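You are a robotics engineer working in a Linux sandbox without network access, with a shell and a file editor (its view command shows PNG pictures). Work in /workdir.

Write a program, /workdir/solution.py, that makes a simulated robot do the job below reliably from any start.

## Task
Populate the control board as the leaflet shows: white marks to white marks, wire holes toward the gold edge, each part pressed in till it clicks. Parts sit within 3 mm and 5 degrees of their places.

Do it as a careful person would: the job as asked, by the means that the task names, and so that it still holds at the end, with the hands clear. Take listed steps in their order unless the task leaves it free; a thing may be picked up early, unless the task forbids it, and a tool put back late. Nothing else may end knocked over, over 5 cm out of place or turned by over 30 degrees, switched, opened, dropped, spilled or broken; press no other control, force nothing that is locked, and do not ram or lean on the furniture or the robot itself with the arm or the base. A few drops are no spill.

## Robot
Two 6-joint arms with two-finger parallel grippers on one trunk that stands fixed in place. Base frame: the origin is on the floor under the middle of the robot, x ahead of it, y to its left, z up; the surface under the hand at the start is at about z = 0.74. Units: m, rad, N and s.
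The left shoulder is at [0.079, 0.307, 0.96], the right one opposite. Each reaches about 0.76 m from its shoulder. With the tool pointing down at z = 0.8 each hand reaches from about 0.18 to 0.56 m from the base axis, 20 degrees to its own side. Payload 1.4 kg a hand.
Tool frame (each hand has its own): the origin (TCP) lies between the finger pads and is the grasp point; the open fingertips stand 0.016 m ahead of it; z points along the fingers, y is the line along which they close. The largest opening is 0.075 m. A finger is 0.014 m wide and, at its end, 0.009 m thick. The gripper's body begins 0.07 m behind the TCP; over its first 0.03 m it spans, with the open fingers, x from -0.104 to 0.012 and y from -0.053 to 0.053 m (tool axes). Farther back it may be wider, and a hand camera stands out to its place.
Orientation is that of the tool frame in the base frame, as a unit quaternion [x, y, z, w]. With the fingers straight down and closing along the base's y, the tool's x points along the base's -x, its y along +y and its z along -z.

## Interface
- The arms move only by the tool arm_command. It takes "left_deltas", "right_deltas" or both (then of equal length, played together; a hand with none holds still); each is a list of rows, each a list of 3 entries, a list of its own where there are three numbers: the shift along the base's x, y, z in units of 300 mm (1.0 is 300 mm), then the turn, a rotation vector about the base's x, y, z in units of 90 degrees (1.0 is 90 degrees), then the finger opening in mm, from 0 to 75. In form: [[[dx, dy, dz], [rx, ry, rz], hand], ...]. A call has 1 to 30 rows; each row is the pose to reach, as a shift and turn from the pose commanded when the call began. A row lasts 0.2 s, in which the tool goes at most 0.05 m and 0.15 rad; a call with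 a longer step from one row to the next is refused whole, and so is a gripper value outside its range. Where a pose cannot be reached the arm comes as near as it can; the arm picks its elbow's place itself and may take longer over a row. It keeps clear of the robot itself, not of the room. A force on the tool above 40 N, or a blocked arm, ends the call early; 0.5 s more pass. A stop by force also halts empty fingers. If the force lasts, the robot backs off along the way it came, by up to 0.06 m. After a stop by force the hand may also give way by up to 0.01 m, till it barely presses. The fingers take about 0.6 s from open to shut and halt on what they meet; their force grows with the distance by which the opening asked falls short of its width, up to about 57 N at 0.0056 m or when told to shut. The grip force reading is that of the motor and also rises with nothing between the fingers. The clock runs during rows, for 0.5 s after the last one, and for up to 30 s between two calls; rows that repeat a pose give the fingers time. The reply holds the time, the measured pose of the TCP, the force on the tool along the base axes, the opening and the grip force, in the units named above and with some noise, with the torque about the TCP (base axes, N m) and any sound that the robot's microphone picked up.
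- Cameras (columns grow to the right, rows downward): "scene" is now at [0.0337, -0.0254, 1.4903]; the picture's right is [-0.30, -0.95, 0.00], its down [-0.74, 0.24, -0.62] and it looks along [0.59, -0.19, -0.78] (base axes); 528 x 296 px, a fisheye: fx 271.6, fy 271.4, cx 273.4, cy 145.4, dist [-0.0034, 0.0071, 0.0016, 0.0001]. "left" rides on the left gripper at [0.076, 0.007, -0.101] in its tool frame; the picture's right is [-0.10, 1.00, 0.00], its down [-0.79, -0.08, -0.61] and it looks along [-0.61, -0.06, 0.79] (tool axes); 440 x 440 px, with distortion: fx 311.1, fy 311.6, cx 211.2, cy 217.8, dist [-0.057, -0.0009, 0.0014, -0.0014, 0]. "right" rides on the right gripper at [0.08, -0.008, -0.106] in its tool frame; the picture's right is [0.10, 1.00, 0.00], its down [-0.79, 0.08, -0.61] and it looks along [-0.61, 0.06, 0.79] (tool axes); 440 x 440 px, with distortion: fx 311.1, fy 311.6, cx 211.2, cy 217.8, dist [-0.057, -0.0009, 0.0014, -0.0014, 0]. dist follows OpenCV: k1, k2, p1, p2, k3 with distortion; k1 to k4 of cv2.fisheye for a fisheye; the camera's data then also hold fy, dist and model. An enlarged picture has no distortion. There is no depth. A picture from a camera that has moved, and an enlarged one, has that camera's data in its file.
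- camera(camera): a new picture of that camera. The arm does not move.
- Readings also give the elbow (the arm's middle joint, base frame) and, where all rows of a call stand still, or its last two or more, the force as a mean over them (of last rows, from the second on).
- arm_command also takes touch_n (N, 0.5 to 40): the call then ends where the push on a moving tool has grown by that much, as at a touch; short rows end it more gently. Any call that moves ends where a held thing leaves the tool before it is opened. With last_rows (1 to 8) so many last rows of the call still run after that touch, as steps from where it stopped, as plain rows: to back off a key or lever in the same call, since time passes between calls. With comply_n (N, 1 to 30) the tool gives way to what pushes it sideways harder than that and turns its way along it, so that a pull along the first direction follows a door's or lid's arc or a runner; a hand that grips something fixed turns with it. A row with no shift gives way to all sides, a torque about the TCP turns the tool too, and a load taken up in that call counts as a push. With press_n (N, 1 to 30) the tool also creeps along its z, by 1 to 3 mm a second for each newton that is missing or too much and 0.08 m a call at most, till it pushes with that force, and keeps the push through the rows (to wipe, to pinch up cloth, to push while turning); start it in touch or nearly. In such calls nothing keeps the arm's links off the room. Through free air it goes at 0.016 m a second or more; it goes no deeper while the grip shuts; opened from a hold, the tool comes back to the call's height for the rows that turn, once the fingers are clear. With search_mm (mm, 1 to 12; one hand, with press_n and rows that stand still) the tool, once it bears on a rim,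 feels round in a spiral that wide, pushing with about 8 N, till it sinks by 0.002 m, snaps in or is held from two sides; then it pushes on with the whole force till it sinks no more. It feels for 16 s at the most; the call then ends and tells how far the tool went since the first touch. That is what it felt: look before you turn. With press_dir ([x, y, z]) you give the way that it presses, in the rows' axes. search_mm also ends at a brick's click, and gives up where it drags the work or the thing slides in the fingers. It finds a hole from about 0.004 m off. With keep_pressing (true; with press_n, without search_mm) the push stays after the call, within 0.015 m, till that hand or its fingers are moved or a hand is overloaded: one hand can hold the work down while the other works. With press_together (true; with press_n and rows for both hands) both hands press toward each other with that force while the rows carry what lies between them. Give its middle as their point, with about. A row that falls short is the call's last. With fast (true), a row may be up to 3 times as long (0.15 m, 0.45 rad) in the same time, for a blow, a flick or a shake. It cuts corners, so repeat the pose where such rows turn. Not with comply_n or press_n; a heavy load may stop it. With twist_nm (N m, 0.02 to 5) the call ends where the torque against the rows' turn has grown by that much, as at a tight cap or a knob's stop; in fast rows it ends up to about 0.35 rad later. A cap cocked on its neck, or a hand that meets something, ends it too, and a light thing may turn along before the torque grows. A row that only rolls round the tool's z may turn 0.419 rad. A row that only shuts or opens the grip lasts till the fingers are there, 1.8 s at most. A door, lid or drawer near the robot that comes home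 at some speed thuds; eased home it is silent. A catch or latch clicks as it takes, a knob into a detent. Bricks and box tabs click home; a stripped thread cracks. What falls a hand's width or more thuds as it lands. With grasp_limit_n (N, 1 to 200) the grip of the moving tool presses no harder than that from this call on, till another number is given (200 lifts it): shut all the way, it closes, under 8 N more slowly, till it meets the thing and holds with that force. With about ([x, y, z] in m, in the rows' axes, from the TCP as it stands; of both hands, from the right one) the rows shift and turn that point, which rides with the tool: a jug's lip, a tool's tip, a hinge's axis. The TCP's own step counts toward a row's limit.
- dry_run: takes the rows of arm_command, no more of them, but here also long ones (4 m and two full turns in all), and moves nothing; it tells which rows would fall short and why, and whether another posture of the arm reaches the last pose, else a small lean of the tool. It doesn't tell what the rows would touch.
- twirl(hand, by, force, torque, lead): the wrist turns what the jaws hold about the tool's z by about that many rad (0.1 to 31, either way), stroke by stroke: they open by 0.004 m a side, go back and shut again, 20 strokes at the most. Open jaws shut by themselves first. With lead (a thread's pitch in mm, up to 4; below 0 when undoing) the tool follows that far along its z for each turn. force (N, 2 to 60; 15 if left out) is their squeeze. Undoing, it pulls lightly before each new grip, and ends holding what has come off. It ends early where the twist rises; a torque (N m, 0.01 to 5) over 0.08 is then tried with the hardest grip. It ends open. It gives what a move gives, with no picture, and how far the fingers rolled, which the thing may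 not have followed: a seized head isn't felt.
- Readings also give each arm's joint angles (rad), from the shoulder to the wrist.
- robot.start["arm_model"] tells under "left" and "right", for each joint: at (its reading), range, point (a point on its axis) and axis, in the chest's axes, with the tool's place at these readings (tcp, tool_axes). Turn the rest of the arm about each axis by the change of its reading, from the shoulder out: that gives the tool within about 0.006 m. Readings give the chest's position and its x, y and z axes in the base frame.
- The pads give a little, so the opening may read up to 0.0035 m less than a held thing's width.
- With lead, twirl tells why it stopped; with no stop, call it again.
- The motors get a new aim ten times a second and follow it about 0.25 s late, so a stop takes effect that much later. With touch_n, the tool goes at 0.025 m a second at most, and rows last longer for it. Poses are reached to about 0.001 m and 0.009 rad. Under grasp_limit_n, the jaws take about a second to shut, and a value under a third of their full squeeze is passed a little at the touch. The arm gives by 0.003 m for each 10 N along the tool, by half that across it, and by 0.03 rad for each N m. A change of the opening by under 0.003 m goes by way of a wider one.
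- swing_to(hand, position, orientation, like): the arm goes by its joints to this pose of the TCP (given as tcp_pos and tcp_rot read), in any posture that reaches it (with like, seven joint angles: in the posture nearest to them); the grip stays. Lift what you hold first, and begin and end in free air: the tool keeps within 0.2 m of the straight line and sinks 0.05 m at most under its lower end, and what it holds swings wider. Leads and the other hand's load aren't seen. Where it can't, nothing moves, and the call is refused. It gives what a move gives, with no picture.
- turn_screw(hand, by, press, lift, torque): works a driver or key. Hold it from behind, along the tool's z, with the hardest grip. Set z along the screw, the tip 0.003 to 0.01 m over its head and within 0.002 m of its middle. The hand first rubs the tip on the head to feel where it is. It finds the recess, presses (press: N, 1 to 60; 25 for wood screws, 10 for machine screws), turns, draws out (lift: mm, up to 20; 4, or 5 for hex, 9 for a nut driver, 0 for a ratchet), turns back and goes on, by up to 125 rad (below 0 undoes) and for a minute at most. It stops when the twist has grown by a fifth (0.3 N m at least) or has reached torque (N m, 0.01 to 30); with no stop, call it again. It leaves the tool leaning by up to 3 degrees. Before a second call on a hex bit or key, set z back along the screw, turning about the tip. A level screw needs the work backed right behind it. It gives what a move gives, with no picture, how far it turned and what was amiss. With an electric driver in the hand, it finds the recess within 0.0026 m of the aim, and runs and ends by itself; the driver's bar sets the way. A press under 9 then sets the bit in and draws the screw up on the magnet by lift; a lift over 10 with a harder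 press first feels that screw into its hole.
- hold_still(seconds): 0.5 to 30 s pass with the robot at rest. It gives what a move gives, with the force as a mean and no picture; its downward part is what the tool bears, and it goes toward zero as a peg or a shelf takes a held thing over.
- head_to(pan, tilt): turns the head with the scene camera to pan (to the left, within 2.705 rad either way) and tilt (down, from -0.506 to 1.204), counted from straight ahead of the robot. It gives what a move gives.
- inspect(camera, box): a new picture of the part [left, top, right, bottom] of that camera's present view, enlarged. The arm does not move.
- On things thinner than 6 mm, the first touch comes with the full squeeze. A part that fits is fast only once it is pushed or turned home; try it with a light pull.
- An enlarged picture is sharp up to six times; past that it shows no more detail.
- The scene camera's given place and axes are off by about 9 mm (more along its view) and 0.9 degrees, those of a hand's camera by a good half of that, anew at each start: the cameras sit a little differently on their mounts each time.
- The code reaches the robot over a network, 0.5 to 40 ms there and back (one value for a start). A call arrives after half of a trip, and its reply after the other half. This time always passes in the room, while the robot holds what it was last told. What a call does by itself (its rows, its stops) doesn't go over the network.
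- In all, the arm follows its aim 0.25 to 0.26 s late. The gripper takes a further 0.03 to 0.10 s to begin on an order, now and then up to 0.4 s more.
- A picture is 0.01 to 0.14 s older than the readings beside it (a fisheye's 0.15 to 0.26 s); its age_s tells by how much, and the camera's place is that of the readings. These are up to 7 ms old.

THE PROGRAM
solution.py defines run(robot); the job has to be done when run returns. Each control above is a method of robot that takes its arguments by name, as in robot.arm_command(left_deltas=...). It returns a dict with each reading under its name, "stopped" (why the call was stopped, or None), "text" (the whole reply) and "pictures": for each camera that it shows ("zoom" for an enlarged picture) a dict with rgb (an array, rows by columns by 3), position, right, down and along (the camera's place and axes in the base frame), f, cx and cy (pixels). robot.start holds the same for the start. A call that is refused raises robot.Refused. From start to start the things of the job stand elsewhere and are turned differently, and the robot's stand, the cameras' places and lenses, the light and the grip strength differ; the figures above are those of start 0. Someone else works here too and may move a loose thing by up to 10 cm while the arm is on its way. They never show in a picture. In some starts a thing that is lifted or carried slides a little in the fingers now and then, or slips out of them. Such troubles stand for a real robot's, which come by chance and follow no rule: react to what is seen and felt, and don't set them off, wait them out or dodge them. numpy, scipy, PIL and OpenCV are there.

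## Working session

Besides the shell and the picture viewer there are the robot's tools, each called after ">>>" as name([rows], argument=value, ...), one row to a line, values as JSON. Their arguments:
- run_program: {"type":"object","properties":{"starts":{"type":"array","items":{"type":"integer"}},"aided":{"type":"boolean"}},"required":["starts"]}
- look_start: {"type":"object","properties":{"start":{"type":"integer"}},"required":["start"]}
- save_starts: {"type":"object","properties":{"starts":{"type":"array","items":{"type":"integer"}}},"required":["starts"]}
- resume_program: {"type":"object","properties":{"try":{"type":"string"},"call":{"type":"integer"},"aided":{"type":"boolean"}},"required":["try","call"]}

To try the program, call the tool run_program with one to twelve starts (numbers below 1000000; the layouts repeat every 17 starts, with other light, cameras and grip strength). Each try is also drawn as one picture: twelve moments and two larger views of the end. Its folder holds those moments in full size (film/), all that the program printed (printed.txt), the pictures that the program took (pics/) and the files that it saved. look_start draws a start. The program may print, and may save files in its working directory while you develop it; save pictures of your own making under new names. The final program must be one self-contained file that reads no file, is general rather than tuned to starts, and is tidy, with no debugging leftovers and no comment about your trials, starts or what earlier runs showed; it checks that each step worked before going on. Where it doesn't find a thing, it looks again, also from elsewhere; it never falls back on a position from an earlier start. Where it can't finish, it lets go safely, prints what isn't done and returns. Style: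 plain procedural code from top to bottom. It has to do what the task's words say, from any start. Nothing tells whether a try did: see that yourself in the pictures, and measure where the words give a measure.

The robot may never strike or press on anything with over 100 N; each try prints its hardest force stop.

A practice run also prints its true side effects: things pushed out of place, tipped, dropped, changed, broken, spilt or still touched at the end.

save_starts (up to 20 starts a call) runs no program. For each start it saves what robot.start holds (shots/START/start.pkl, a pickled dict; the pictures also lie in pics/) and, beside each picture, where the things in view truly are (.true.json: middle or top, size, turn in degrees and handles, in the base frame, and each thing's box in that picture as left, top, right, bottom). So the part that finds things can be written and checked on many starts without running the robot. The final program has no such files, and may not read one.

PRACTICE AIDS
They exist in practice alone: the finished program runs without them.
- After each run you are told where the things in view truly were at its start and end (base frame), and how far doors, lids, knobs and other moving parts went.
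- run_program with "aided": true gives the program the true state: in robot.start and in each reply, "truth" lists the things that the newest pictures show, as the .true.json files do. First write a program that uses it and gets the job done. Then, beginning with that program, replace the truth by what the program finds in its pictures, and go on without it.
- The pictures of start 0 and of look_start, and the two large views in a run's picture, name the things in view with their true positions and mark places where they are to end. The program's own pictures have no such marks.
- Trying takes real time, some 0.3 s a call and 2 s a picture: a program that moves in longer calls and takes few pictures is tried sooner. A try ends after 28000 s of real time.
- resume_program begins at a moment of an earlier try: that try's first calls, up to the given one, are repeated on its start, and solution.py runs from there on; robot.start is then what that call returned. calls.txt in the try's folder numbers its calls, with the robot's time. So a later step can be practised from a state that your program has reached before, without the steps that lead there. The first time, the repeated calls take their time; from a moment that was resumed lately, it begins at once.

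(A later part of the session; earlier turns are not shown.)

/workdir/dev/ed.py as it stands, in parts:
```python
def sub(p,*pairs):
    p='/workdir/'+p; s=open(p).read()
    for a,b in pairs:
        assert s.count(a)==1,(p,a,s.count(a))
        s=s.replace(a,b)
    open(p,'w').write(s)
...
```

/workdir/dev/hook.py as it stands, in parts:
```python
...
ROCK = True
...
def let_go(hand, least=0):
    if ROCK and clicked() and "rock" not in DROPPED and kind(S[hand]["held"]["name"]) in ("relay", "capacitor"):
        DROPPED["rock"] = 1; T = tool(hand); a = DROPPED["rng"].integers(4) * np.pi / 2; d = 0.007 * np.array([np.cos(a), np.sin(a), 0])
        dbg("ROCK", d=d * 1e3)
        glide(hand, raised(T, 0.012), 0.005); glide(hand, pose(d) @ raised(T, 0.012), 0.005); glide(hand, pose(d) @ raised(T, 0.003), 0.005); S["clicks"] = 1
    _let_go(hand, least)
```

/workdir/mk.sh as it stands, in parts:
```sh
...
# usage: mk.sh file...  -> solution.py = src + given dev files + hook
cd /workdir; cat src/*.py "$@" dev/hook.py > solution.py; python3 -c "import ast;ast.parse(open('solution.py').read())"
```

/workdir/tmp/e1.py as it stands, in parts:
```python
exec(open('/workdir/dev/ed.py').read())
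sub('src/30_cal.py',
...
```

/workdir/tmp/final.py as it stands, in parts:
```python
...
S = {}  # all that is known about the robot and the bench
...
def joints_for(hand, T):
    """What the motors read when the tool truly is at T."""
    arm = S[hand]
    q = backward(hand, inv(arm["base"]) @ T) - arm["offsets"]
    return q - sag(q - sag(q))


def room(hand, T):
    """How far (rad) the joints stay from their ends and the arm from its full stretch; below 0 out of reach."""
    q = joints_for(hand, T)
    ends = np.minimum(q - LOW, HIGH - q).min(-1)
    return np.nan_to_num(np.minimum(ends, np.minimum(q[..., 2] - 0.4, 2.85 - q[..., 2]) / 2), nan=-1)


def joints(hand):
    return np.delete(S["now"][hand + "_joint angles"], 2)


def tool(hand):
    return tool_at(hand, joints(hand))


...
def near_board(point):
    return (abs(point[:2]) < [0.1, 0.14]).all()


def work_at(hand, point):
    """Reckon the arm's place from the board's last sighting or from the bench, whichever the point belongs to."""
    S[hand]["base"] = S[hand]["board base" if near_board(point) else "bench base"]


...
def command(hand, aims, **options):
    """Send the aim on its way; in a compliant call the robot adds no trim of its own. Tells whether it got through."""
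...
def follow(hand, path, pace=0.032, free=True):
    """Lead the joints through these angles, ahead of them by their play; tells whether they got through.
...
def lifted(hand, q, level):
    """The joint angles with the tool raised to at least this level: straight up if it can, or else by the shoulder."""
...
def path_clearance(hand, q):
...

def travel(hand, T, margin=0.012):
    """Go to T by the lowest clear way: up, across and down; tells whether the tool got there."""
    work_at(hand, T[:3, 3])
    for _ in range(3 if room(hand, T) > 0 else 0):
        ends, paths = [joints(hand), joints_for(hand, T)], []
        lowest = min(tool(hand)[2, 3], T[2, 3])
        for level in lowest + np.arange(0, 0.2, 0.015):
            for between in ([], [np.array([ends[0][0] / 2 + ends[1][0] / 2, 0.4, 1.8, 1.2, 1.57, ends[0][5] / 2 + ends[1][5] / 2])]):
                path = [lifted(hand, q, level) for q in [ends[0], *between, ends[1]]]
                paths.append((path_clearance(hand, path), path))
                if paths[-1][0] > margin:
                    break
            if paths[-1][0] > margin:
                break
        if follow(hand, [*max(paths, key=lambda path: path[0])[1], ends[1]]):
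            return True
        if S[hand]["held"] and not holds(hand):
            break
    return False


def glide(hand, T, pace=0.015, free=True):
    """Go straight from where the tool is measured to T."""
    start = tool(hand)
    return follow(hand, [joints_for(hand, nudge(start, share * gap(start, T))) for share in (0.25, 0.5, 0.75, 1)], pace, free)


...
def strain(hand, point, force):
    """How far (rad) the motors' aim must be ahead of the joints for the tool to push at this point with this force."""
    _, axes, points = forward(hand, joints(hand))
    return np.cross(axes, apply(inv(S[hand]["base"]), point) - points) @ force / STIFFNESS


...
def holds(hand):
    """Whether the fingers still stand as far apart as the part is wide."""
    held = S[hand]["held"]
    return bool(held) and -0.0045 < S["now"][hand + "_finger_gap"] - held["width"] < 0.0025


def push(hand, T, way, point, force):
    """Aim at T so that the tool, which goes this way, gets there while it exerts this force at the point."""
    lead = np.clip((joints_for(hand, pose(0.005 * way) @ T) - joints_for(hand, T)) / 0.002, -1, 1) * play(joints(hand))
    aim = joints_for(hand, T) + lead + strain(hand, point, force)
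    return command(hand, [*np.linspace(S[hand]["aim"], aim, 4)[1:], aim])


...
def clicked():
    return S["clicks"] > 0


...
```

```bash
cd /workdir; python3 - <<'E'
exec(open('/workdir/dev/ed.py').read())
between('src/40_room.py','def travel(hand','def glide(hand','''def travel(hand, T, margin=0.012):
    """Go to T by the lowest clear way: up, across and down; tells whether the tool got there.

    The arm may be drawn in on the way. That leads along the table's edge, so with a part in the hand it is a last resort.
    """
    work_at(hand, T[:3, 3])
    for _ in range(3 if room(hand, T) > 0 else 0):
        ends, paths = [joints(hand), joints_for(hand, T)], []
        drawn_in = np.mean(ends, 0) * [1, 0, 0, 0, 0, 1] + [0, 0.4, 1.8, 1.2, 1.57, 0]
        ways = itertools.product(min(tool(hand)[2, 3], T[2, 3]) + np.arange(0, 0.2, 0.015), ([], [drawn_in]))
        for level, between in sorted(ways, key=lambda way: way[0] + 0.1 * len(way[1]) * bool(S[hand]["held"])):
            path = [lifted(hand, q, level) for q in [ends[0], *between, ends[1]]]
            paths.append((path_clearance(hand, path), path))
            if paths[-1][0] > margin:
                break
        if follow(hand, [*max(paths, key=lambda path: path[0])[1], ends[1]]):
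            return True
        if S[hand]["held"] and not holds(hand):
            break
    return False


''')
sub('src/40_room.py',('''    aim = joints_for(hand, T) + lead + strain(hand, point, force)
    return command(hand, [*np.linspace(S[hand]["aim"], aim, 4)[1:], aim])
''','''    aims = np.linspace(S[hand]["aim"], joints_for(hand, T) + lead + strain(hand, point, force), 4)
    pushed = command(hand, aims[[1, 2, 3, 3]])
    if not pushed and not S["now"]["stopped"] and np.isfinite(aims).all():
        S[hand]["aim"] = aims[1]  # it fell short somewhere on the way, and the tool still pushes
    return pushed
'''))
sub('dev/hook.py',('''    if ROCK and clicked() and "rock"''','''    if ROCK and int(1e4 * sum(abs(x) for x in S["robot"].start["left_tcp_pos"])) % 3 == 0 and clicked() and near_board(tool(hand)[:3, 3]) and "rock"'''))
E
grep -n "def travel" -A24 src/40_room.py | tail -8; ./mk.sh; python3 dev/final.py tmp/final.py; cat dev/ed.py
```

```text
161-        if S[hand]["held"] and not holds(hand):
162-            break
163-    return False
164-
165-
166-def glide(hand, T, pace=0.015, free=True):
167-    """Go straight from where the tool is measured to T."""
168-    start = tool(hand)
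unused local survey hints
2083 lines; longest 147 ; over 130: 14
def sub(p,*pairs):
    p='/workdir/'+p; s=open(p).read()
    for a,b in pairs:
        assert s.count(a)==1,(p,a,s.count(a))
        s=s.replace(a,b)
    open(p,'w').write(s)
def between(p,a,b,new):
    p='/workdir/'+p; s=open(p).read(); i=s.index(a); j=s.index(b,i) if b else len(s)
    open(p,'w').write(s[:i]+new+s[j:])
```

>>> run_program(starts=[117,118,119,120,121,122,123,124,125,126,127,128])

```text
start 117: the program ran to its end; ended at 1155 s after 705 calls; force stops 0; side effects: none; picture: runs/044_start117/film.png
truly, at the start (base frame, m): long chip middle [0.583, 0.354, 0.745], turned 23.0 degrees; short chip middle [0.608, 0.123, 0.745], turned 47.0 degrees; round blue capacitor middle [0.48, -0.26, 0.767], turned -144.0 degrees; round blue capacitor middle [0.48, -0.31, 0.767], turned -144.0 degrees; round blue capacitor middle [0.48, -0.36, 0.767], turned -144.0 degrees; black plug-in relay middle [0.399, 0.451, 0.755], turned 42.0 degrees; orange plug-in relay middle [0.558, 0.255, 0.755], turned 62.0 degrees; orange plug-in relay middle [0.349, 0.349, 0.755], turned 85.0 degrees; black plug-in relay middle [0.316, 0.108, 0.755], turned -66.0 degrees; green terminal plug middle [0.672, -0.101, 0.751], turned 124.0 degrees; grey terminal plug middle [0.306, -0.348, 0.751], turned -21.0 degrees; white spacer middle [0.484, 0.144, 0.754], turned -144.0 degrees; display module middle [0.419, 0.261, 0.745], turned 172.0 degrees
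truly, at the end (base frame, m): short chip middle [0.44, -0.052, 0.761], turned -90.0 degrees; round blue capacitor middle [0.388, 0.057, 0.767], turned -90.0 degrees; round blue capacitor middle [0.388, -0.071, 0.768], turned -90.0 degrees; round blue capacitor middle [0.388, -0.007, 0.767], turned -90.0 degrees; black plug-in relay middle [0.498, -0.068, 0.772], turned 90.0 degrees; orange plug-in relay middle [0.498, 0.024, 0.772], turned 90.0 degrees; orange plug-in relay middle [0.498, -0.022, 0.772], turned -91.0 degrees; black plug-in relay middle [0.498, 0.07, 0.772], turned -90.0 degrees; red plug-in fuse middle [0.428, -0.129, 0.767], turned 90.0 degrees; yellow plug-in fuse middle [0.401, -0.129, 0.767], turned 91.0 degrees; purple plug-in fuse middle [0.374, -0.129, 0.767], turned 90.0 degrees; green terminal plug middle [0.506, -0.126, 0.768], turned -90.0 degrees; grey terminal plug middle [0.466, -0.126, 0.767], turned -90.0 degrees; white spacer middle [0.44, 0.08, 0.77], turned 81.0 degrees; white spacer middle [0.44, -0.004, 0.77], turned -10.0 degrees; display module middle [0.44, 0.038, 0.783], turned 90.0 degrees

start 118: the program ran to its end; ended at 1258 s after 772 calls; force stops 0; side effects: none; picture: runs/044_start118/film.png
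truly, at the start (base frame, m): long chip middle [0.51, 0.384, 0.745], turned 7.0 degrees; short chip middle [0.393, 0.299, 0.745], turned 124.0 degrees; round blue capacitor middle [0.48, -0.26, 0.767], turned -144.0 degrees; round blue capacitor middle [0.48, -0.31, 0.767], turned -144.0 degrees; round blue capacitor middle [0.48, -0.36, 0.767], turned -144.0 degrees; black plug-in relay middle [0.634, 0.058, 0.755], turned 178.0 degrees; orange plug-in relay middle [0.396, 0.155, 0.755], turned -179.0 degrees; orange plug-in relay middle [0.402, 0.226, 0.755], turned -76.0 degrees; black plug-in relay middle [0.415, 0.363, 0.755], turned -62.0 degrees; red plug-in fuse middle [0.647, -0.375, 0.743], turned 43.0 degrees; yellow plug-in fuse middle [0.604, 0.008, 0.743], turned 76.0 degrees; purple plug-in fuse middle [0.483, -0.41, 0.743], turned -56.0 degrees; green terminal plug middle [0.639, -0.174, 0.751], turned 115.0 degrees; grey terminal plug middle [0.57, -0.203, 0.751], turned -105.0 degrees; white spacer middle [0.53, -0.21, 0.754], turned -62.0 degrees; white spacer middle [0.57, 0.064, 0.754], turned 57.0 degrees
truly, at the end (base frame, m): short chip middle [0.44, -0.052, 0.761], turned -90.0 degrees; round blue capacitor middle [0.388, 0.057, 0.767], turned -90.0 degrees; round blue capacitor middle [0.388, -0.071, 0.767], turned -90.0 degrees; round blue capacitor middle [0.388, -0.007, 0.767], turned -90.0 degrees; black plug-in relay middle [0.498, -0.068, 0.772], turned 90.0 degrees; orange plug-in relay middle [0.497, 0.024, 0.772], turned -90.0 degrees; orange plug-in relay middle [0.497, -0.022, 0.772], turned -90.0 degrees; black plug-in relay middle [0.498, 0.07, 0.772], turned -90.0 degrees; yellow plug-in fuse middle [0.401, -0.129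, 0.767], turned 90.0 degrees; green terminal plug middle [0.506, -0.126, 0.768], turned -90.0 degrees; grey terminal plug middle [0.466, -0.126, 0.768], turned -90.0 degrees; white spacer middle [0.44, 0.08, 0.77], turned 14.0 degrees; white spacer middle [0.44, -0.004, 0.77], turned -19.0 degrees; display module middle [0.44, 0.038, 0.783], turned -90.0 degrees

start 119: the program ran to its end; ended at 1070 s after 656 calls; force stops 0; side effects: none; picture: runs/044_start119/film.png
truly, at the start (base frame, m): long chip middle [0.458, 0.138, 0.745], turned -133.0 degrees; short chip middle [0.516, 0.279, 0.745], turned 51.0 degrees; round blue capacitor middle [0.43, -0.26, 0.767], turned -144.0 degrees; round blue capacitor middle [0.43, -0.31, 0.767], turned -144.0 degrees; round blue capacitor middle [0.43, -0.36, 0.767], turned -144.0 degrees; black plug-in relay middle [0.598, 0.236, 0.755], turned 19.0 degrees; orange plug-in relay middle [0.397, 0.422, 0.755], turned -130.0 degrees; orange plug-in relay middle [0.551, 0.113, 0.755], turned -134.0 degrees; black plug-in relay middle [0.273, 0.051, 0.755], turned -54.0 degrees; red plug-in fuse middle [0.354, -0.254, 0.743], turned -169.0 degrees; yellow plug-in fuse middle [0.279, -0.006, 0.743], turned -101.0 degrees; purple plug-in fuse middle [0.277, -0.253, 0.743], turned -62.0 degrees; green terminal plug middle [0.371, -0.435, 0.751], turned -12.0 degrees; grey terminal plug middle [0.556, -0.238, 0.751], turned -143.0 degrees; white spacer middle [0.35, -0.214, 0.754], turned -135.0 degrees; display module middle [0.421, 0.218, 0.745], turned 164.0 degrees
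truly, at the end (base frame, m): long chip middle [0.39, 0.038, 0.762], turned -90.0 degrees; short chip middle [0.39, -0.052, 0.761], turned -90.0 degrees; round blue capacitor middle [0.338, 0.058, 0.767], turned -90.0 degrees; round blue capacitor middle [0.338, -0.071, 0.766], turned -90.0 degrees; round blue capacitor middle [0.338, -0.007, 0.767], turned -90.0 degrees; black plug-in relay middle [0.448, -0.068, 0.772], turned -90.0 degrees; orange plug-in relay middle [0.448, 0.024, 0.772], turned 90.0 degrees; orange plug-in relay middle [0.447, -0.023, 0.772], turned -90.0 degrees; black plug-in relay middle [0.447, 0.07, 0.772], turned 90.0 degrees; red plug-in fuse middle [0.378, -0.129, 0.767], turned 90.0 degrees; yellow plug-in fuse middle [0.351, -0.129, 0.767], turned 90.0 degrees; purple plug-in fuse middle [0.324, -0.129, 0.767], turned 90.0 degrees; green terminal plug middle [0.456, -0.126, 0.768], turned -90.0 degrees; grey terminal plug middle [0.416, -0.126, 0.768], turned -90.0 degrees; white spacer middle [0.39, -0.004, 0.77], turned 168.0 degrees; white spacer middle [0.39, 0.08, 0.77], turned -30.0 degrees

start 120: the program ran to its end; ended at 1211 s after 754 calls; force stops 0; side effects: none; picture: runs/044_start120/film.png
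truly, at the start (base frame, m): long chip middle [0.53, 0.379, 0.745], turned -142.0 degrees; short chip middle [0.45, 0.243, 0.745], turned -149.0 degrees; round blue capacitor middle [0.48, -0.16, 0.767], turned -144.0 degrees; round blue capacitor middle [0.48, -0.21, 0.767], turned -144.0 degrees; round blue capacitor middle [0.48, -0.26, 0.767], turned -144.0 degrees; black plug-in relay middle [0.409, 0.305, 0.755], turned 15.0 degrees; orange plug-in relay middle [0.462, 0.311, 0.755], turned -162.0 degrees; orange plug-in relay middle [0.507, 0.222, 0.755], turned 20.0 degrees; black plug-in relay middle [0.552, 0.435, 0.755], turned -13.0 degrees; purple plug-in fuse middle [0.348, -0.392, 0.743], turned -151.0 degrees; green terminal plug middle [0.624, -0.228, 0.751], turned -125.0 degrees; grey terminal plug middle [0.604, -0.143, 0.751], turned 178.0 degrees; white spacer middle [0.481, 0.374, 0.754], turned -159.0 degrees; display module middle [0.603, 0.232, 0.745], turned 7.0 degrees
truly, at the end (base frame, m): long chip middle [0.428, 0.138, 0.764], turned -90.0 degrees; short chip middle [0.428, 0.048, 0.764], turned -90.0 degrees; round blue capacitor middle [0.376, 0.158, 0.771], turned -90.0 degrees; round blue capacitor middle [0.376, 0.03, 0.771], turned -90.0 degrees; round blue capacitor middle [0.376, 0.094, 0.771], turned -90.0 degrees; black plug-in relay middle [0.487, 0.171, 0.773], turned 90.0 degrees; orange plug-in relay middle [0.338, -0.108, 0.755], turned -149.0 degrees; orange plug-in relay middle [0.459, 0.428, 0.755], turned -89.0 degrees; black plug-in relay middle [0.552, 0.435, 0.755], turned -13.0 degrees; yellow plug-in fuse middle [0.319, 0.055, 0.743], turned 3.0 degrees; green terminal plug middle [0.624, -0.228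, 0.751], turned -125.0 degrees; white spacer middle [0.602, 0.024, 0.754], turned -32.0 degrees; display module middle [0.603, 0.232, 0.745], turned 7.0 degrees
FAILED orange relay
Not done: the orange relay is not seated at K2.
Not done: the orange relay is not seated at K3.
Not done: the black relay is not seated at K4.
Not done: the red fuse is not seated at 10 A.
Not done: the yellow fuse is not seated at 20 A.
Not done: the purple fuse is not seated at 3 A.
Not done: the grey plug is not seated at J4.
Not done: the green plug is not seated at J6.
Not done: the spacer is not seated at left pin.
Not done: the spacer is not seated at right pin.
Not done: the display is not seated at right pin.

start 121: the program ran to its end; ended at 1298 s after 736 calls; force stops 0; side effects: none; picture: runs/044_start121/film.png
truly, at the start (base frame, m): long chip middle [0.558, 0.241, 0.745], turned -89.0 degrees; short chip middle [0.262, 0.441, 0.745], turned -18.0 degrees; round blue capacitor middle [0.43, -0.21, 0.767], turned -144.0 degrees; round blue capacitor middle [0.43, -0.26, 0.767], turned -144.0 degrees; round blue capacitor middle [0.43, -0.31, 0.767], turned -144.0 degrees; black plug-in relay middle [0.412, 0.38, 0.755], turned 41.0 degrees; orange plug-in relay middle [0.278, 0.278, 0.755], turned 55.0 degrees; orange plug-in relay middle [0.664, 0.229, 0.755], turned -60.0 degrees; black plug-in relay middle [0.302, 0.366, 0.755], turned 34.0 degrees; red plug-in fuse middle [0.354, -0.16, 0.743], turned 97.0 degrees; yellow plug-in fuse middle [0.29, -0.169, 0.743], turned 77.0 degrees; purple plug-in fuse middle [0.56, 0.002, 0.743], turned 53.0 degrees; green terminal plug middle [0.543, -0.138, 0.751], turned 105.0 degrees; grey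 terminal plug middle [0.442, -0.376, 0.751], turned 9.0 degrees; white spacer middle [0.574, -0.218, 0.754], turned -127.0 degrees; white spacer middle [0.522, 0.088, 0.754], turned 43.0 degrees
truly, at the end (base frame, m): short chip middle [0.39, -0.002, 0.762], turned -90.0 degrees; round blue capacitor middle [0.338, 0.107, 0.767], turned -90.0 degrees; round blue capacitor middle [0.338, 0.043, 0.767], turned -90.0 degrees; round blue capacitor middle [0.338, -0.021, 0.767], turned -90.0 degrees; black plug-in relay middle [0.448, 0.12, 0.772], turned 90.0 degrees; orange plug-in relay middle [0.448, 0.074, 0.772], turned 90.0 degrees; orange plug-in relay middle [0.448, 0.028, 0.773], turned -90.0 degrees; black plug-in relay middle [0.448, -0.018, 0.772], turned -90.0 degrees; red plug-in fuse middle [0.378, -0.079, 0.767], turned 90.0 degrees; green terminal plug middle [0.456, -0.076, 0.768], turned -91.0 degrees; grey terminal plug middle [0.416, -0.076, 0.768], turned -90.0 degrees; white spacer middle [0.39, 0.046, 0.77], turned -5.0 degrees; white spacer middle [0.39, 0.13, 0.77], turned -123.0 degrees; display module middle [0.39, 0.088, 0.783], turned -90.0 degrees

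start 122: the program ran to its end; ended at 1194 s after 719 calls; force stops 0; side effects: none; picture: runs/044_start122/film.png
truly, at the start (base frame, m): long chip middle [0.348, 0.223, 0.745], turned -39.0 degrees; short chip middle [0.349, 0.393, 0.745], turned 177.0 degrees; round blue capacitor middle [0.48, -0.21, 0.767], turned -144.0 degrees; round blue capacitor middle [0.48, -0.26, 0.767], turned -144.0 degrees; round blue capacitor middle [0.48, -0.31, 0.767], turned -144.0 degrees; black plug-in relay middle [0.662, 0.138, 0.755], turned 72.0 degrees; orange plug-in relay middle [0.52, 0.28, 0.755], turned 111.0 degrees; orange plug-in relay middle [0.583, 0.123, 0.755], turned 120.0 degrees; black plug-in relay middle [0.602, -0.048, 0.755], turned 1.0 degrees; red plug-in fuse middle [0.411, -0.413, 0.743], turned -173.0 degrees; yellow plug-in fuse middle [0.427, -0.175, 0.743], turned -98.0 degrees; purple plug-in fuse middle [0.349, -0.429, 0.743], turned -151.0 degrees; green terminal plug middle [0.64, -0.22, 0.751], turned 95.0 degrees; white spacer middle [0.65, -0.153, 0.754], turned -93.0 degrees; white spacer middle [0.519, -0.165, 0.754], turned -106.0 degrees; display module middle [0.559, 0.433, 0.745], turned -55.0 degrees
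truly, at the end (base frame, m): long chip middle [0.44, 0.087, 0.763], turned -91.0 degrees; short chip middle [0.44, -0.002, 0.763], turned -90.0 degrees; round blue capacitor middle [0.388, -0.021, 0.767], turned -90.0 degrees; round blue capacitor middle [0.388, 0.043, 0.767], turned -90.0 degrees; round blue capacitor middle [0.388, 0.107, 0.767], turned -90.0 degrees; black plug-in relay middle [0.498, 0.119, 0.772], turned 90.0 degrees; orange plug-in relay middle [0.498, 0.073, 0.772], turned 90.0 degrees; orange plug-in relay middle [0.498, 0.028, 0.772], turned 89.0 degrees; black plug-in relay middle [0.498, -0.018, 0.772], turned 90.0 degrees; yellow plug-in fuse middle [0.401, -0.079, 0.767], turned 90.0 degrees; green terminal plug middle [0.506, -0.077, 0.768], turned -90.0 degrees; grey terminal plug middle [0.466, -0.077, 0.768], turned -90.0 degrees; white spacer middle [0.44, 0.046, 0.77], turned -63.0 degrees; white spacer middle [0.44, 0.13, 0.77], turned -30.0 degrees; display module middle [0.44, 0.088, 0.783], turned 90.0 degrees

start 123: the program ran to its end; ended at 1040 s after 624 calls; force stops 0; side effects: none; picture: runs/044_start123/film.png
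truly, at the start (base frame, m): long chip middle [0.454, 0.29, 0.745], turned -99.0 degrees; short chip middle [0.51, 0.374, 0.745], turned -44.0 degrees; round blue capacitor middle [0.48, -0.16, 0.767], turned -144.0 degrees; round blue capacitor middle [0.48, -0.21, 0.767], turned -144.0 degrees; round blue capacitor middle [0.48, -0.26, 0.767], turned -144.0 degrees; black plug-in relay middle [0.41, 0.396, 0.755], turned -144.0 degrees; orange plug-in relay middle [0.506, 0.279, 0.755], turned 39.0 degrees; orange plug-in relay middle [0.345, 0.255, 0.755], turned 27.0 degrees; red plug-in fuse middle [0.494, -0.355, 0.743], turned 98.0 degrees; yellow plug-in fuse middle [0.432, -0.123, 0.743], turned 109.0 degrees; purple plug-in fuse middle [0.642, -0.107, 0.743], turned -153.0 degrees; green terminal plug middle [0.315, -0.002, 0.751], turned 147.0 degrees; grey terminal plug middle [0.322, -0.331, 0.751], turned -139.0 degrees; white spacer middle [0.549, -0.114, 0.754], turned -162.0 degrees; white spacer middle [0.397, 0.315, 0.754], turned -115.0 degrees; display module middle [0.624, 0.164, 0.745], turned -125.0 degrees
truly, at the end (base frame, m): short chip middle [0.44, 0.047, 0.762], turned -90.0 degrees; round blue capacitor middle [0.388, 0.093, 0.767], turned -90.0 degrees; round blue capacitor middle [0.388, 0.029, 0.766], turned -90.0 degrees; round blue capacitor middle [0.388, 0.157, 0.767], turned -90.0 degrees; black plug-in relay middle [0.498, 0.17, 0.772], turned 90.0 degrees; orange plug-in relay middle [0.498, 0.078, 0.772], turned -90.0 degrees; orange plug-in relay middle [0.498, 0.123, 0.772], turned -91.0 degrees; black plug-in relay middle [0.497, 0.032, 0.772], turned -91.0 degrees; purple plug-in fuse middle [0.374, -0.029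, 0.767], turned 90.0 degrees; green terminal plug middle [0.506, -0.026, 0.768], turned -90.0 degrees; white spacer middle [0.44, 0.096, 0.77], turned -115.0 degrees; white spacer middle [0.44, 0.18, 0.77], turned 109.0 degrees; display module middle [0.44, 0.138, 0.783], turned -90.0 degrees

start 124: the program ran to its end; ended at 1065 s after 598 calls; force stops 0; side effects: none; picture: runs/044_start124/film.png
truly, at the start (base frame, m): long chip middle [0.33, 0.318, 0.745], turned 79.0 degrees; short chip middle [0.283, 0.283, 0.745], turned 129.0 degrees; round blue capacitor middle [0.43, -0.16, 0.767], turned -144.0 degrees; round blue capacitor middle [0.43, -0.21, 0.767], turned -144.0 degrees; round blue capacitor middle [0.43, -0.26, 0.767], turned -144.0 degrees; black plug-in relay middle [0.454, 0.253, 0.755], turned -150.0 degrees; orange plug-in relay middle [0.472, 0.337, 0.755], turned -127.0 degrees; orange plug-in relay middle [0.377, 0.262, 0.755], turned -46.0 degrees; black plug-in relay middle [0.426, 0.392, 0.755], turned -100.0 degrees; red plug-in fuse middle [0.617, -0.197, 0.743], turned -46.0 degrees; yellow plug-in fuse middle [0.299, -0.313, 0.743], turned -37.0 degrees; purple plug-in fuse middle [0.257, -0.175, 0.743], turned -25.0 degrees; green terminal plug middle [0.263, -0.108, 0.751], turned -25.0 degrees; grey terminal plug middle [0.566, -0.074, 0.751], turned 31.0 degrees; white spacer middle [0.379, -0.133, 0.754], turned 135.0 degrees; white spacer middle [0.522, -0.11, 0.754], turned 118.0 degrees
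truly, at the end (base frame, m): long chip middle [0.383, 0.139, 0.765], turned -90.0 degrees; short chip middle [0.383, 0.048, 0.764], turned -90.0 degrees; round blue capacitor middle [0.611, -0.267, 0.749], turned -150.0 degrees; round blue capacitor middle [0.331, 0.094, 0.771], turned -90.0 degrees; round blue capacitor middle [0.331, 0.158, 0.771], turned -90.0 degrees; black plug-in relay middle [0.454, 0.253, 0.755], turned -150.0 degrees; orange plug-in relay middle [0.472, 0.337, 0.755], turned -127.0 degrees; orange plug-in relay middle [0.377, 0.262, 0.755], turned -46.0 degrees; black plug-in relay middle [0.426, 0.392, 0.755], turned -100.0 degrees; red plug-in fuse middle [0.617, -0.197, 0.743], turned -46.0 degrees; purple plug-in fuse middle [0.257, -0.175, 0.743], turned -25.0 degrees; green terminal plug middle [0.263, -0.108, 0.751], turned -25.0 degrees; grey terminal plug middle [0.566, -0.074, 0.751], turned 31.0 degrees; white spacer middle [0.379, -0.133, 0.754], turned 135.0 degrees; white spacer middle [0.522, -0.11, 0.754], turned 118.0 degrees; display module middle [0.568, 0.126, 0.745], turned 44.0 degrees
FAILED capacitor
Not done: the capacitor is not seated at C3.
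Not done: the black relay is not seated at K1.
Not done: the orange relay is not seated at K2.
Not done: the orange relay is not seated at K3.
Not done: the black relay is not seated at K4.
Not done: the red fuse is not seated at 10 A.
Not done: the yellow fuse is not seated at 20 A.
Not done: the purple fuse is not seated at 3 A.
Not done: the grey plug is not seated at J4.
Not done: the green plug is not seated at J6.
Not done: the spacer is not seated at left pin.
Not done: the spacer is not seated at right pin.
Not done: the display is not seated at right pin.

start 125: the program ran to its end; ended at 1166 s after 728 calls; force stops 0; side effects: none; picture: runs/044_start125/film.png
truly, at the start (base frame, m): long chip middle [0.429, 0.459, 0.745], turned -145.0 degrees; short chip middle [0.261, 0.429, 0.745], turned -34.0 degrees; round blue capacitor middle [0.38, -0.11, 0.767], turned -144.0 degrees; round blue capacitor middle [0.38, -0.16, 0.767], turned -144.0 degrees; round blue capacitor middle [0.38, -0.21, 0.767], turned -144.0 degrees; black plug-in relay middle [0.244, 0.322, 0.755], turned -75.0 degrees; orange plug-in relay middle [0.537, 0.508, 0.755], turned 77.0 degrees; black plug-in relay middle [0.545, 0.228, 0.755], turned 7.0 degrees; red plug-in fuse middle [0.223, -0.067, 0.743], turned -164.0 degrees; yellow plug-in fuse middle [0.205, 0.006, 0.743], turned 100.0 degrees; purple plug-in fuse middle [0.247, -0.202, 0.743], turned -61.0 degrees; green terminal plug middle [0.536, -0.001, 0.751], turned -86.0 degrees; grey terminal plug middle [0.218, -0.245, 0.751], turned -81.0 degrees; white spacer middle [0.392, -0.065, 0.754], turned -77.0 degrees; white spacer middle [0.421, -0.25, 0.754], turned 81.0 degrees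; display module middle [0.478, 0.359, 0.745], turned -102.0 degrees
truly, at the end (base frame, m): long chip middle [0.308, 0.227, 0.767], turned -84.0 degrees; short chip middle [0.317, 0.138, 0.766], turned -84.0 degrees; round blue capacitor middle [0.254, 0.241, 0.772], turned -84.0 degrees; round blue capacitor middle [0.478, -0.083, 0.749], turned -89.0 degrees; round blue capacitor middle [0.261, 0.178, 0.772], turned -84.0 degrees; black plug-in relay middle [0.244, 0.322, 0.755], turned -75.0 degrees; orange plug-in relay middle [0.537, 0.508, 0.755], turned 77.0 degrees; orange plug-in relay middle [0.639, 0.35, 0.755], turned -122.0 degrees; black plug-in relay middle [0.545, 0.228, 0.755], turned 7.0 degrees; yellow plug-in fuse middle [0.205, 0.006, 0.743], turned 100.0 degrees; purple plug-in fuse middle [0.247, -0.202, 0.743], turned -61.0 degrees; green terminal plug middle [0.536, -0.001, 0.751], turned -86.0 degrees; grey terminal plug middle [0.218, -0.245, 0.751], turned -81.0 degrees; white spacer middle [0.392, -0.065, 0.754], turned -77.0 degrees; display module middle [0.478, 0.359, 0.745], turned -102.0 degrees
FAILED capacitor
Not done: the capacitor is not seated at C3.
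Not done: the black relay is not seated at K1.
Not done: the orange relay is not seated at K2.
Not done: the orange relay is not seated at K3.
Not done: the black relay is not seated at K4.
Not done: the red fuse is not seated at 10 A.
Not done: the yellow fuse is not seated at 20 A.
Not done: the purple fuse is not seated at 3 A.
Not done: the grey plug is not seated at J4.
Not done: the green plug is not seated at J6.
Not done: the spacer is not seated at left pin.
Not done: the spacer is not seated at right pin.
Not done: the display is not seated at right pin.

start 126: the program ran to its end; ended at 1201 s after 721 calls; force stops 0; side effects: none; picture: runs/044_start126/film.png
truly, at the start (base frame, m): long chip middle [0.458, 0.326, 0.745], turned -180.0 degrees; short chip middle [0.536, 0.28, 0.745], turned 95.0 degrees; round blue capacitor middle [0.48, -0.26, 0.767], turned -144.0 degrees; round blue capacitor middle [0.48, -0.31, 0.767], turned -144.0 degrees; round blue capacitor middle [0.48, -0.36, 0.767], turned -144.0 degrees; black plug-in relay middle [0.448, 0.183, 0.755], turned 3.0 degrees; orange plug-in relay middle [0.323, 0.016, 0.755], turned -62.0 degrees; orange plug-in relay middle [0.634, -0.124, 0.755], turned 95.0 degrees; black plug-in relay middle [0.392, 0.227, 0.755], turned -178.0 degrees; yellow plug-in fuse middle [0.429, -0.23, 0.743], turned 110.0 degrees; purple plug-in fuse middle [0.574, -0.1, 0.743], turned 107.0 degrees; green terminal plug middle [0.576, -0.337, 0.751], turned -158.0 degrees; white spacer middle [0.625, -0.311, 0.754], turned -178.0 degrees; display module middle [0.601, 0.038, 0.745], turned -68.0 degrees; control board middle [0.44, -0.03, 0.763], turned -90.0 degrees
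truly, at the end (base frame, m): long chip middle [0.44, 0.038, 0.762], turned -90.0 degrees; short chip middle [0.44, -0.052, 0.763], turned -90.0 degrees; round blue capacitor middle [0.388, 0.058, 0.767], turned -90.0 degrees; round blue capacitor middle [0.388, -0.07, 0.767], turned -90.0 degrees; round blue capacitor middle [0.388, -0.006, 0.767], turned -90.0 degrees; black plug-in relay middle [0.497, -0.067, 0.772], turned 90.0 degrees; orange plug-in relay middle [0.498, 0.024, 0.772], turned 90.0 degrees; orange plug-in relay middle [0.497, -0.022, 0.772], turned 90.0 degrees; black plug-in relay middle [0.498, 0.07, 0.772], turned 90.0 degrees; red plug-in fuse middle [0.428, -0.129, 0.767], turned 90.0 degrees; purple plug-in fuse middle [0.374, -0.129, 0.767], turned 91.0 degrees; green terminal plug middle [0.506, -0.125, 0.768], turned -90.0 degrees; grey terminal plug middle [0.466, -0.126, 0.767], turned -90.0 degrees; white spacer middle [0.44, 0.08, 0.77], turned 168.0 degrees; display module middle [0.44, 0.038, 0.783], turned -90.0 degrees

start 127: the program ran to its end; ended at 1304 s after 785 calls; force stops 0; side effects: none; picture: runs/044_start127/film.png
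truly, at the start (base frame, m): long chip middle [0.654, 0.113, 0.745], turned -1.0 degrees; short chip middle [0.401, 0.349, 0.745], turned 88.0 degrees; round blue capacitor middle [0.53, -0.11, 0.767], turned -144.0 degrees; round blue capacitor middle [0.53, -0.16, 0.767], turned -144.0 degrees; round blue capacitor middle [0.53, -0.21, 0.767], turned -144.0 degrees; black plug-in relay middle [0.416, 0.42, 0.755], turned -152.0 degrees; orange plug-in relay middle [0.465, 0.459, 0.755], turned -168.0 degrees; black plug-in relay middle [0.518, 0.357, 0.755], turned -164.0 degrees; red plug-in fuse middle [0.585, -0.111, 0.743], turned -161.0 degrees; yellow plug-in fuse middle [0.628, -0.24, 0.743], turned 63.0 degrees; purple plug-in fuse middle [0.628, 0.056, 0.743], turned 1.0 degrees; green terminal plug middle [0.474, -0.214, 0.751], turned 150.0 degrees; white spacer middle [0.551, -0.062, 0.754], turned 116.0 degrees; white spacer middle [0.373, -0.055, 0.754], turned -143.0 degrees; display module middle [0.549, 0.415, 0.745], turned -168.0 degrees; control board middle [0.49, 0.12, 0.763], turned -90.0 degrees
truly, at the end (base frame, m): long chip middle [0.49, 0.189, 0.762], turned -90.0 degrees; short chip middle [0.49, 0.098, 0.763], turned -90.0 degrees; round blue capacitor middle [0.438, 0.208, 0.767], turned -90.0 degrees; round blue capacitor middle [0.438, 0.144, 0.767], turned -90.0 degrees; round blue capacitor middle [0.438, 0.08, 0.767], turned -90.0 degrees; black plug-in relay middle [0.548, 0.22, 0.772], turned -90.0 degrees; orange plug-in relay middle [0.547, 0.129, 0.772], turned 90.0 degrees; orange plug-in relay middle [0.548, 0.174, 0.772], turned -90.0 degrees; black plug-in relay middle [0.547, 0.082, 0.772], turned -90.0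 degrees; red plug-in fuse middle [0.478, 0.021, 0.767], turned 90.0 degrees; green terminal plug middle [0.556, 0.025, 0.768], turned -90.0 degrees; white spacer middle [0.49, 0.146, 0.77], turned 68.0 degrees; white spacer middle [0.49, 0.23, 0.77], turned 100.0 degrees; display module middle [0.49, 0.188, 0.783], turned 90.0 degrees

start 128: the program ran to its end; ended at 1784 s after 1023 calls; force stops 1, the hardest at 40 N; side effects: none; picture: runs/044_start128/film.png
truly, at the start (base frame, m): long chip middle [0.387, 0.157, 0.745], turned -21.0 degrees; short chip middle [0.399, 0.252, 0.745], turned -105.0 degrees; round blue capacitor middle [0.53, -0.31, 0.767], turned -144.0 degrees; round blue capacitor middle [0.53, -0.36, 0.767], turned -144.0 degrees; black plug-in relay middle [0.665, 0.052, 0.755], turned -22.0 degrees; orange plug-in relay middle [0.545, 0.346, 0.755], turned 144.0 degrees; orange plug-in relay middle [0.542, 0.191, 0.755], turned 106.0 degrees; black plug-in relay middle [0.457, 0.236, 0.755], turned 93.0 degrees; red plug-in fuse middle [0.49, -0.23, 0.743], turned 45.0 degrees; yellow plug-in fuse middle [0.451, -0.291, 0.745], turned 123.0 degrees; purple plug-in fuse middle [0.419, -0.431, 0.743], turned 126.0 degrees; green terminal plug middle [0.378, -0.204, 0.751], turned -161.0 degrees; grey terminal plug middle [0.623, -0.195, 0.751], turned 74.0 degrees; white spacer middle [0.517, 0.149, 0.754], turned 65.0 degrees; display module middle [0.628, 0.245, 0.745], turned -84.0 degrees; control board middle [0.49, -0.03, 0.763], turned -90.0 degrees
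truly, at the end (base frame, m): short chip middle [0.49, -0.051, 0.761], turned -89.0 degrees; round blue capacitor middle [0.438, -0.07, 0.766], turned -90.0 degrees; round blue capacitor middle [0.438, -0.006, 0.767], turned -90.0 degrees; round blue capacitor middle [0.438, 0.058, 0.767], turned -90.0 degrees; black plug-in relay middle [0.548, -0.067, 0.772], turned -90.0 degrees; orange plug-in relay middle [0.548, 0.025, 0.772], turned 90.0 degrees; orange plug-in relay middle [0.548, -0.021, 0.772], turned 89.0 degrees; black plug-in relay middle [0.548, 0.07, 0.772], turned 90.0 degrees; red plug-in fuse middle [0.478, -0.128, 0.767], turned 90.0 degrees; yellow plug-in fuse middle [0.451, -0.129, 0.767], turned -89.0 degrees; green terminal plug middle [0.556, -0.125, 0.768], turned -90.0 degrees; grey terminal plug middle [0.516, -0.126, 0.768], turned -90.0 degrees; white spacer middle [0.49, -0.004, 0.77], turned -98.0 degrees; white spacer middle [0.49, 0.08, 0.77], turned -100.0 degrees; display module middle [0.49, 0.038, 0.783], turned 90.0 degrees
```

```bash
cd /workdir; python3 dev/sum.py 044 | grep ^044 | cut -c1-260; grep " ROCK" runs/044*/dbg.txt; for s in 120 124 125; do grep -c rocked runs/044_start$s/dbg.txt; done; grep -A45 " ROCK" runs/044_start124/dbg.txt | cut -c1-170
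```

```text
044_start117 17 shochi@87:wiggle1,slid1,thumb1 cap@152:wiggle1,thumb1 orarel@317:wiggle1 dis@667:survey1 | 
044_start118 17 lonchi@61:survey1,closer1 shochi@107:wiggle1,thumb1 cap@172:slid1 cap@217:nosight3 cap@242:nosight3 blarel@362:wiggle1,slid2,lowscore2,entered7 | 
044_start119 17 lonchi@59:wiggle1,thumb1 cap@133:wiggle1,thumb1 | 
044_start120 7 lonchi@57:wiggle1,thumb1 cap@123:wiggle1,thumb1 cap@208:wiggle1,thumb1 blarel@266:nosight3 orarel@293:noclick1,LOST1,wiggle1,survey1,nosight112,layover13,entered7,closer2 |  at J4.
044_start121 17 cap@109:wiggle1,thumb1 cap@167:LOST1,stop1,survey2,closer4,drag1 blarel@302:wiggle1 orarel@361:lowscore1 | 
044_start122 17 lonchi@60:wiggle1,thumb1 shochi@108:wiggle1,thumb1 cap@180:layover2 yelfus@439:LOST1,stop1,survey2,closer1 | 
044_start123 17  | 
044_start124 5 shochi@79:wiggle1,thumb1 cap@166:wiggle1,thumb1 cap@234:survey3,nosight80,layover11,closer3,drag3,FAILED |  at J4.
044_start125 5 lonchi@61:wiggle2 shochi@107:wiggle1,thumb1 cap@203:entered7 cap@246:wiggle5,nosight98,layover13,entered25,FAILED |  at J4.
044_start126 17 shochi@95:wiggle1 yelfus@425:survey1,closer1 purfus@514:wiggle1,entered7 | 
044_start127 17 lonchi@62:wiggle1,thumb1 orarel@311:wiggle1 greplu@616:noclick1,LOST1,stop1,survey1,nosight12,closer1 | 
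044_start128 17 shochi@78:wiggle1,thumb1 blarel@307:slid1,lowscore1 yelfus@413:LOST1,stop2,survey9,pivot2,closer9,drag4 | 
runs/044_start118/dbg.txt:212 ROCK d=[0. 7. 0.]
runs/044_start120/dbg.txt:203 ROCK d=[-7.  0.  0.]
runs/044_start124/dbg.txt:161 ROCK d=[-7.  0.  0.]
runs/044_start125/dbg.txt:198 ROCK d=[0. 7. 0.]
runs/044_start128/dbg.txt:152 ROCK d=[7. 0. 0.]
7
4
9
161 ROCK d=[-7.  0.  0.]
166 left clicked=True
166 ===== capacitor
167 choice right cost=3.87 tilt=35.01 width=18.00 at=[  40.6 -280.7   11.1]
171 seen capacitor score=0.87 shift=[-1.1 -1.  -0.3] yaw=0
173 down miss=[ 5.7 -2.2 -6.6 -0.1 -0.9  1.2] height=18.60 spare=10
174 shut gap=16.40 width=18.00
179 set down cost=5.15 at=[173.  -64.1   6.8] miss=[-1.8  1.5 -0.4  0.4 -1.1 -0.7]
181 layover (np.int64(10), np.int64(1), np.int64(11))
182 choice right cost=1.28 tilt=-35.00 width=18.00 at=[180.  -60.   -6.9]
185 seen capacitor score=0.81 shift=[ 4.4  4.7 -0.6] yaw=1.30
188 down miss=[-5.5  8.2  3.5 -2.5 -0.7 -1.5] height=6.10 spare=10
190 down again miss=[ 6.2 -3.1  3.   0.8  2.2  4.2]
191 shut gap=16.30 width=18.00
194 rocked right by=[ -0.8 -31.9  -5.7   4.3  -0.1  -4.1]
195 grasp score=0.72 change=[-13.9   1.8 -26.3  -0.5  -0.7  -3.3]
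199 entered miss=[ 2.6 -0.  13.1] tilt=-35.11
204 rocked right by=[  1.1 -31.5  -7.8   4.6   0.1  -5. ]
204 entered miss=[ 1.   1.1 12.5] tilt=-35.11
209 rocked right by=[  2.5 -32.6  -8.5   3.8  -0.3  -6.2]
209 entered miss=[ 1.   0.9 12.2] tilt=-35.11
210 pressed force=5 miss=[-8.4 11.7 -0.7  1.1 -0.5  4.9] felt=[-1.2  0.7  3.4]
211 pressed force=12 miss=[-17.4  13.6   0.7   0.4  -1.4  -1.3] felt=[-1.8 -0.9 11.6]
212 eased miss=[-5.  14.4  3.8  0.3  1.1  0.9] felt=[-1.  -1.2  1.3]
215 wiggle travel=4.25
216 pressed force=5 miss=[-10.4  19.2   3.6   1.9   0.2   0.2] felt=[0.9 0.3 8. ]
217 pressed force=12 miss=[-15.7  19.1   3.6   0.8  -0.7  -1.9] felt=[ 0.6  1.  13.7]
218 eased miss=[-3.8 20.5  4.6  1.6  1.2  1.1] felt=[-0.9 -2.3  1.6]
223 rocked right by=[ -3.1 -36.4  -5.2  -4.4  -3.3  -7.4]
224 stands score=0.85 miss=[ 1.3 -1.7  4.4] turned=51.36
224 thumb cost=0.00 tilt=-0.00
230 pressed force=5 miss=[-36.1  47.   -7.4   9.8  -0.8   9.4] felt=[-1.2 -2.6 -0.6]
231       ! snap None []
231 pressed force=12 miss=[-39.4  54.8  -5.9   7.7  -1.5  -2.7] felt=[1.1 1.9 8.5]
232 eased miss=[-41.3  50.1  -5.7   8.2  -2.2  -1. ] felt=[-1.3 -0.1  2. ]
234 left clicked=True
234 ===== capacitor
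235 choice right cost=3.87 tilt=34.99 width=18.00 at=[  40.6 -230.7   11.1]
239 seen capacitor score=0.86 shift=[-0.3 -0.8 -0.2] yaw=0
241 down miss=[ 2.   5.2  1.1 -2.2  1.3 -0.4] height=18.60 spare=10
243 down again miss=[ 2.2 -7.5  3.3  0.6  0.6  2.2]
244 shut gap=15.90 width=18.00
249 set down cost=5.15 at=[171.  -65.3   6.1] miss=[ 0.2 -0.7  1.8  1.   1.4  2. ]
252 layover (np.int64(10), np.int64(1), np.int64(12))
253 choice right cost=1.28 tilt=-35.00 width=18.00 at=[180.  -60.   -6.9]
256 seen capacitor score=0.81 shift=[ 7.4 -0.6 -0.1] yaw=1.99
```

```bash
cd /workdir; awk '$1>=256 && $1<330' runs/044_start124/dbg.txt | cut -c1-150 | awk '/ok=False/{n++; last=$1; next} {if(n) print "   nosight x" n " to " last; n=0; print}' | head -30; echo; awk '$1>=266 && $1<400' runs/044_start120/dbg.txt | cut -c1-150 | awk '/ok=False/{n++; last=$1; next} {if(n) print "   nosight x" n " to " last; n=0; print}' | head -64
```

```text
256 seen capacitor score=0.81 shift=[ 7.4 -0.6 -0.1] yaw=1.99
258 down miss=[-2.1  1.9 -0.8 -0.9 -0.8  0.7] height=6.10 spare=10
259 shut gap=16.50 width=18.00
   nosight x8 to 270
273 set down cost=4.55 at=[ 214.5 -343.1    6.3] miss=[ 6.4  4.6  4.7 -1.7  2.1 -0.3]
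275 layover (np.int64(238), np.int64(0), np.int64(0))
276 choice right cost=1.28 tilt=-35.00 width=18.00 at=[ 220.  -340.    -6.9]
279 seen capacitor score=0.86 shift=[-1.9  0.7  0.1] yaw=0.17
281 down miss=[-0.3 -5.7  3.2  1.  -0.2  2.7] height=6.10 spare=10
282 down again miss=[-1.1 -0.7 -3.1 -0.1  0.4 -0.6]
283 shut gap=16.60 width=18.00
   nosight x8 to 294
297 set down cost=4.55 at=[ 215.3 -342.7    4.9] miss=[1.7 0.4 3.  0.6 0.7 0.9]
299 layover (np.int64(238), np.int64(0), np.int64(0))
300 choice right cost=3.03 tilt=-35.00 width=18.00 at=[ 220.  -340.    -6.9]
303 seen capacitor score=0.86 shift=[1.  0.5 0.4] yaw=0.54
306 down miss=[-0.1  1.3  0.2 -0.5  0.3  1.8] height=6.10 spare=10
307 down again miss=[-0.1  4.3  0.2 -0.7  0.2 -1.2]
308 shut gap=16.30 width=18.00
   nosight x8 to 319
322 set down cost=4.55 at=[ 215.1 -342.9    4.9] miss=[-1.2 -9.2  0.1  2.6  0.3  0.7]
324 layover (np.int64(238), np.int64(0), np.int64(0))
325 choice right cost=4.78 tilt=-35.00 width=18.00 at=[ 220.  -340.    -6.9]
328 seen capacitor score=0.86 shift=[ 2.3 -0.8  0.3] yaw=0.11

266 left clicked=True
266 ===== black relay
269 choice left cost=0.02 tilt=-4.97 width=28.00 at=[-31.2 235.5  -1.3]
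273 seen black relay score=0.93 shift=[ 0.9 -2.2 -0.4] yaw=-0.90
275 down miss=[ 4.9 -2.9 -4.9  0.1 -1.5  0.6] height=13.51 spare=10
276 shut gap=26.30 width=28.00
   nosight x3 to 281
282 widesight
282 rocked left by=[  0.9 -27.2  -3.5   8.5   0.9  -4.1]
283 grasp score=0.78 change=[ 3.5 34.7 -7.6 -0.5 -0.6  0.2]
288 rocked left by=[  1.6 -28.1  -3.3   9.6   0.3  -3.9]
288 entered miss=[ 0.4 -0.1  5.2] tilt=-6.99
289 pressed force=5 miss=[ 0.8 -3.5 -1.3 -0.1  1.2  1.5] felt=[ 0.5 -0.2  7.6]
290       ! snap None []
290 pressed force=12 miss=[ 1.5 -4.7 -3.2 -0.7  0.6 -2.9] felt=[ 1.4  0.3 13.4]
291 eased miss=[-3.  -9.5 -3.6  0.6 -0.3 -0.3] felt=[-0.1 -0.8  0.8]
293 left clicked=True
293 ===== orange relay
294 choice left cost=0.00 tilt=-0.03 width=21.00 at=[ 22.  241.2  -1.3]
297 seen orange relay score=0.97 shift=[1.  1.4 0.7] yaw=-0.85
300 down miss=[-1.8 -0.8 -2.5 -0.6 -0.4  0.3] height=13.50 spare=10
301 shut gap=19.40 width=21.00
304 rocked left by=[  1.2 -26.5  -1.2  10.2  -0.3  -0.5]
305 grasp score=0.77 change=[  9.   39.5 -10.5   0.6  -0.5  -0.3]
309 entered miss=[-1.6  3.   5.3] tilt=-2.26
313 entered miss=[-2.6  2.3  5. ] tilt=-2.26
317 entered miss=[-2.2  4.1  4.7] tilt=-2.26
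321 entered miss=[-2.6  3.2  5.5] tilt=-2.26
325 entered miss=[-2.6  3.6  5.5] tilt=-2.26
329 entered miss=[-2.9  3.   4.8] tilt=-2.26
333 entered miss=[-3.1  4.3  4.6] tilt=-2.26
334 pressed force=5 miss=[-4.4  1.5 -0.1 -3.3  4.1  3.2] felt=[-1.6  0.  12.9]
335 pressed force=12 miss=[-3.5  3.4 -0.1 -3.7  3.2  2.6] felt=[-1.5 -0.3 19.8]
336 pressed force=19 miss=[ 5.4 12.3  0.2 -5.5  3.8 -0.2] felt=[-1.2 -1.  26.1]
337 eased miss=[ 3.2  1.3  0.1 -2.9  3.   5. ] felt=[ 3.2 -1.4  8.1]
340 wiggle travel=3.78
341 pressed force=5 miss=[-2.5 -3.7 -0.1 -3.2  3.7  3.9] felt=[-1.1  0.1 12.2]
342 pressed force=12 miss=[ 0.6  2.6  0.  -3.7  2.9  2.8] felt=[-1.7  0.4 20. ]
343 pressed force=19 miss=[ 5.4 10.1  0.2 -4.8  3.7  0.2] felt=[-1.5  0.1 26.1]
344 eased miss=[ 7.7 -0.9  0.2 -2.6  3.8  4.7] felt=[ 3.2 -2.7  5.3]
352 rocked left by=[  7.2 -29.5  -5.   10.8  -5.4  -0.3]
353 stands score=0.28 miss=[-1.9 -2.3  1.8] turned=0.00
353 left clicked=False
353 LOST
365    fallen green plug score=0.76 share=1.00 at=[-90.5  66.2  13.6]
365    fallen green plug score=0.72 share=0.90 at=[-90.4 -68.7  16.2]
365    fallen green plug score=0.76 share=1.00 at=[-83.2 -13.5  13.4]
365    fallen green plug score=0.73 share=0.51 at=[  46.3 -114.1   14.8]
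365    fallen green plug score=0.69 share=0.92 at=[-89.3 -77.4  14. ]
365    fallen green plug score=0.81 share=1.00 at=[ -95.  -110.1   19. ]
365    fallen orange relay score=0.79 share=1.00 at=[ 9.9 60.5 24.3]
365 survey [('green plug', 0.8), ('orange relay', 0.74)]
372 closer orange relay score=0.94 at=[ 67.  152.5  -1.3] up=[ 0. -0.  1.] fallen=False
```

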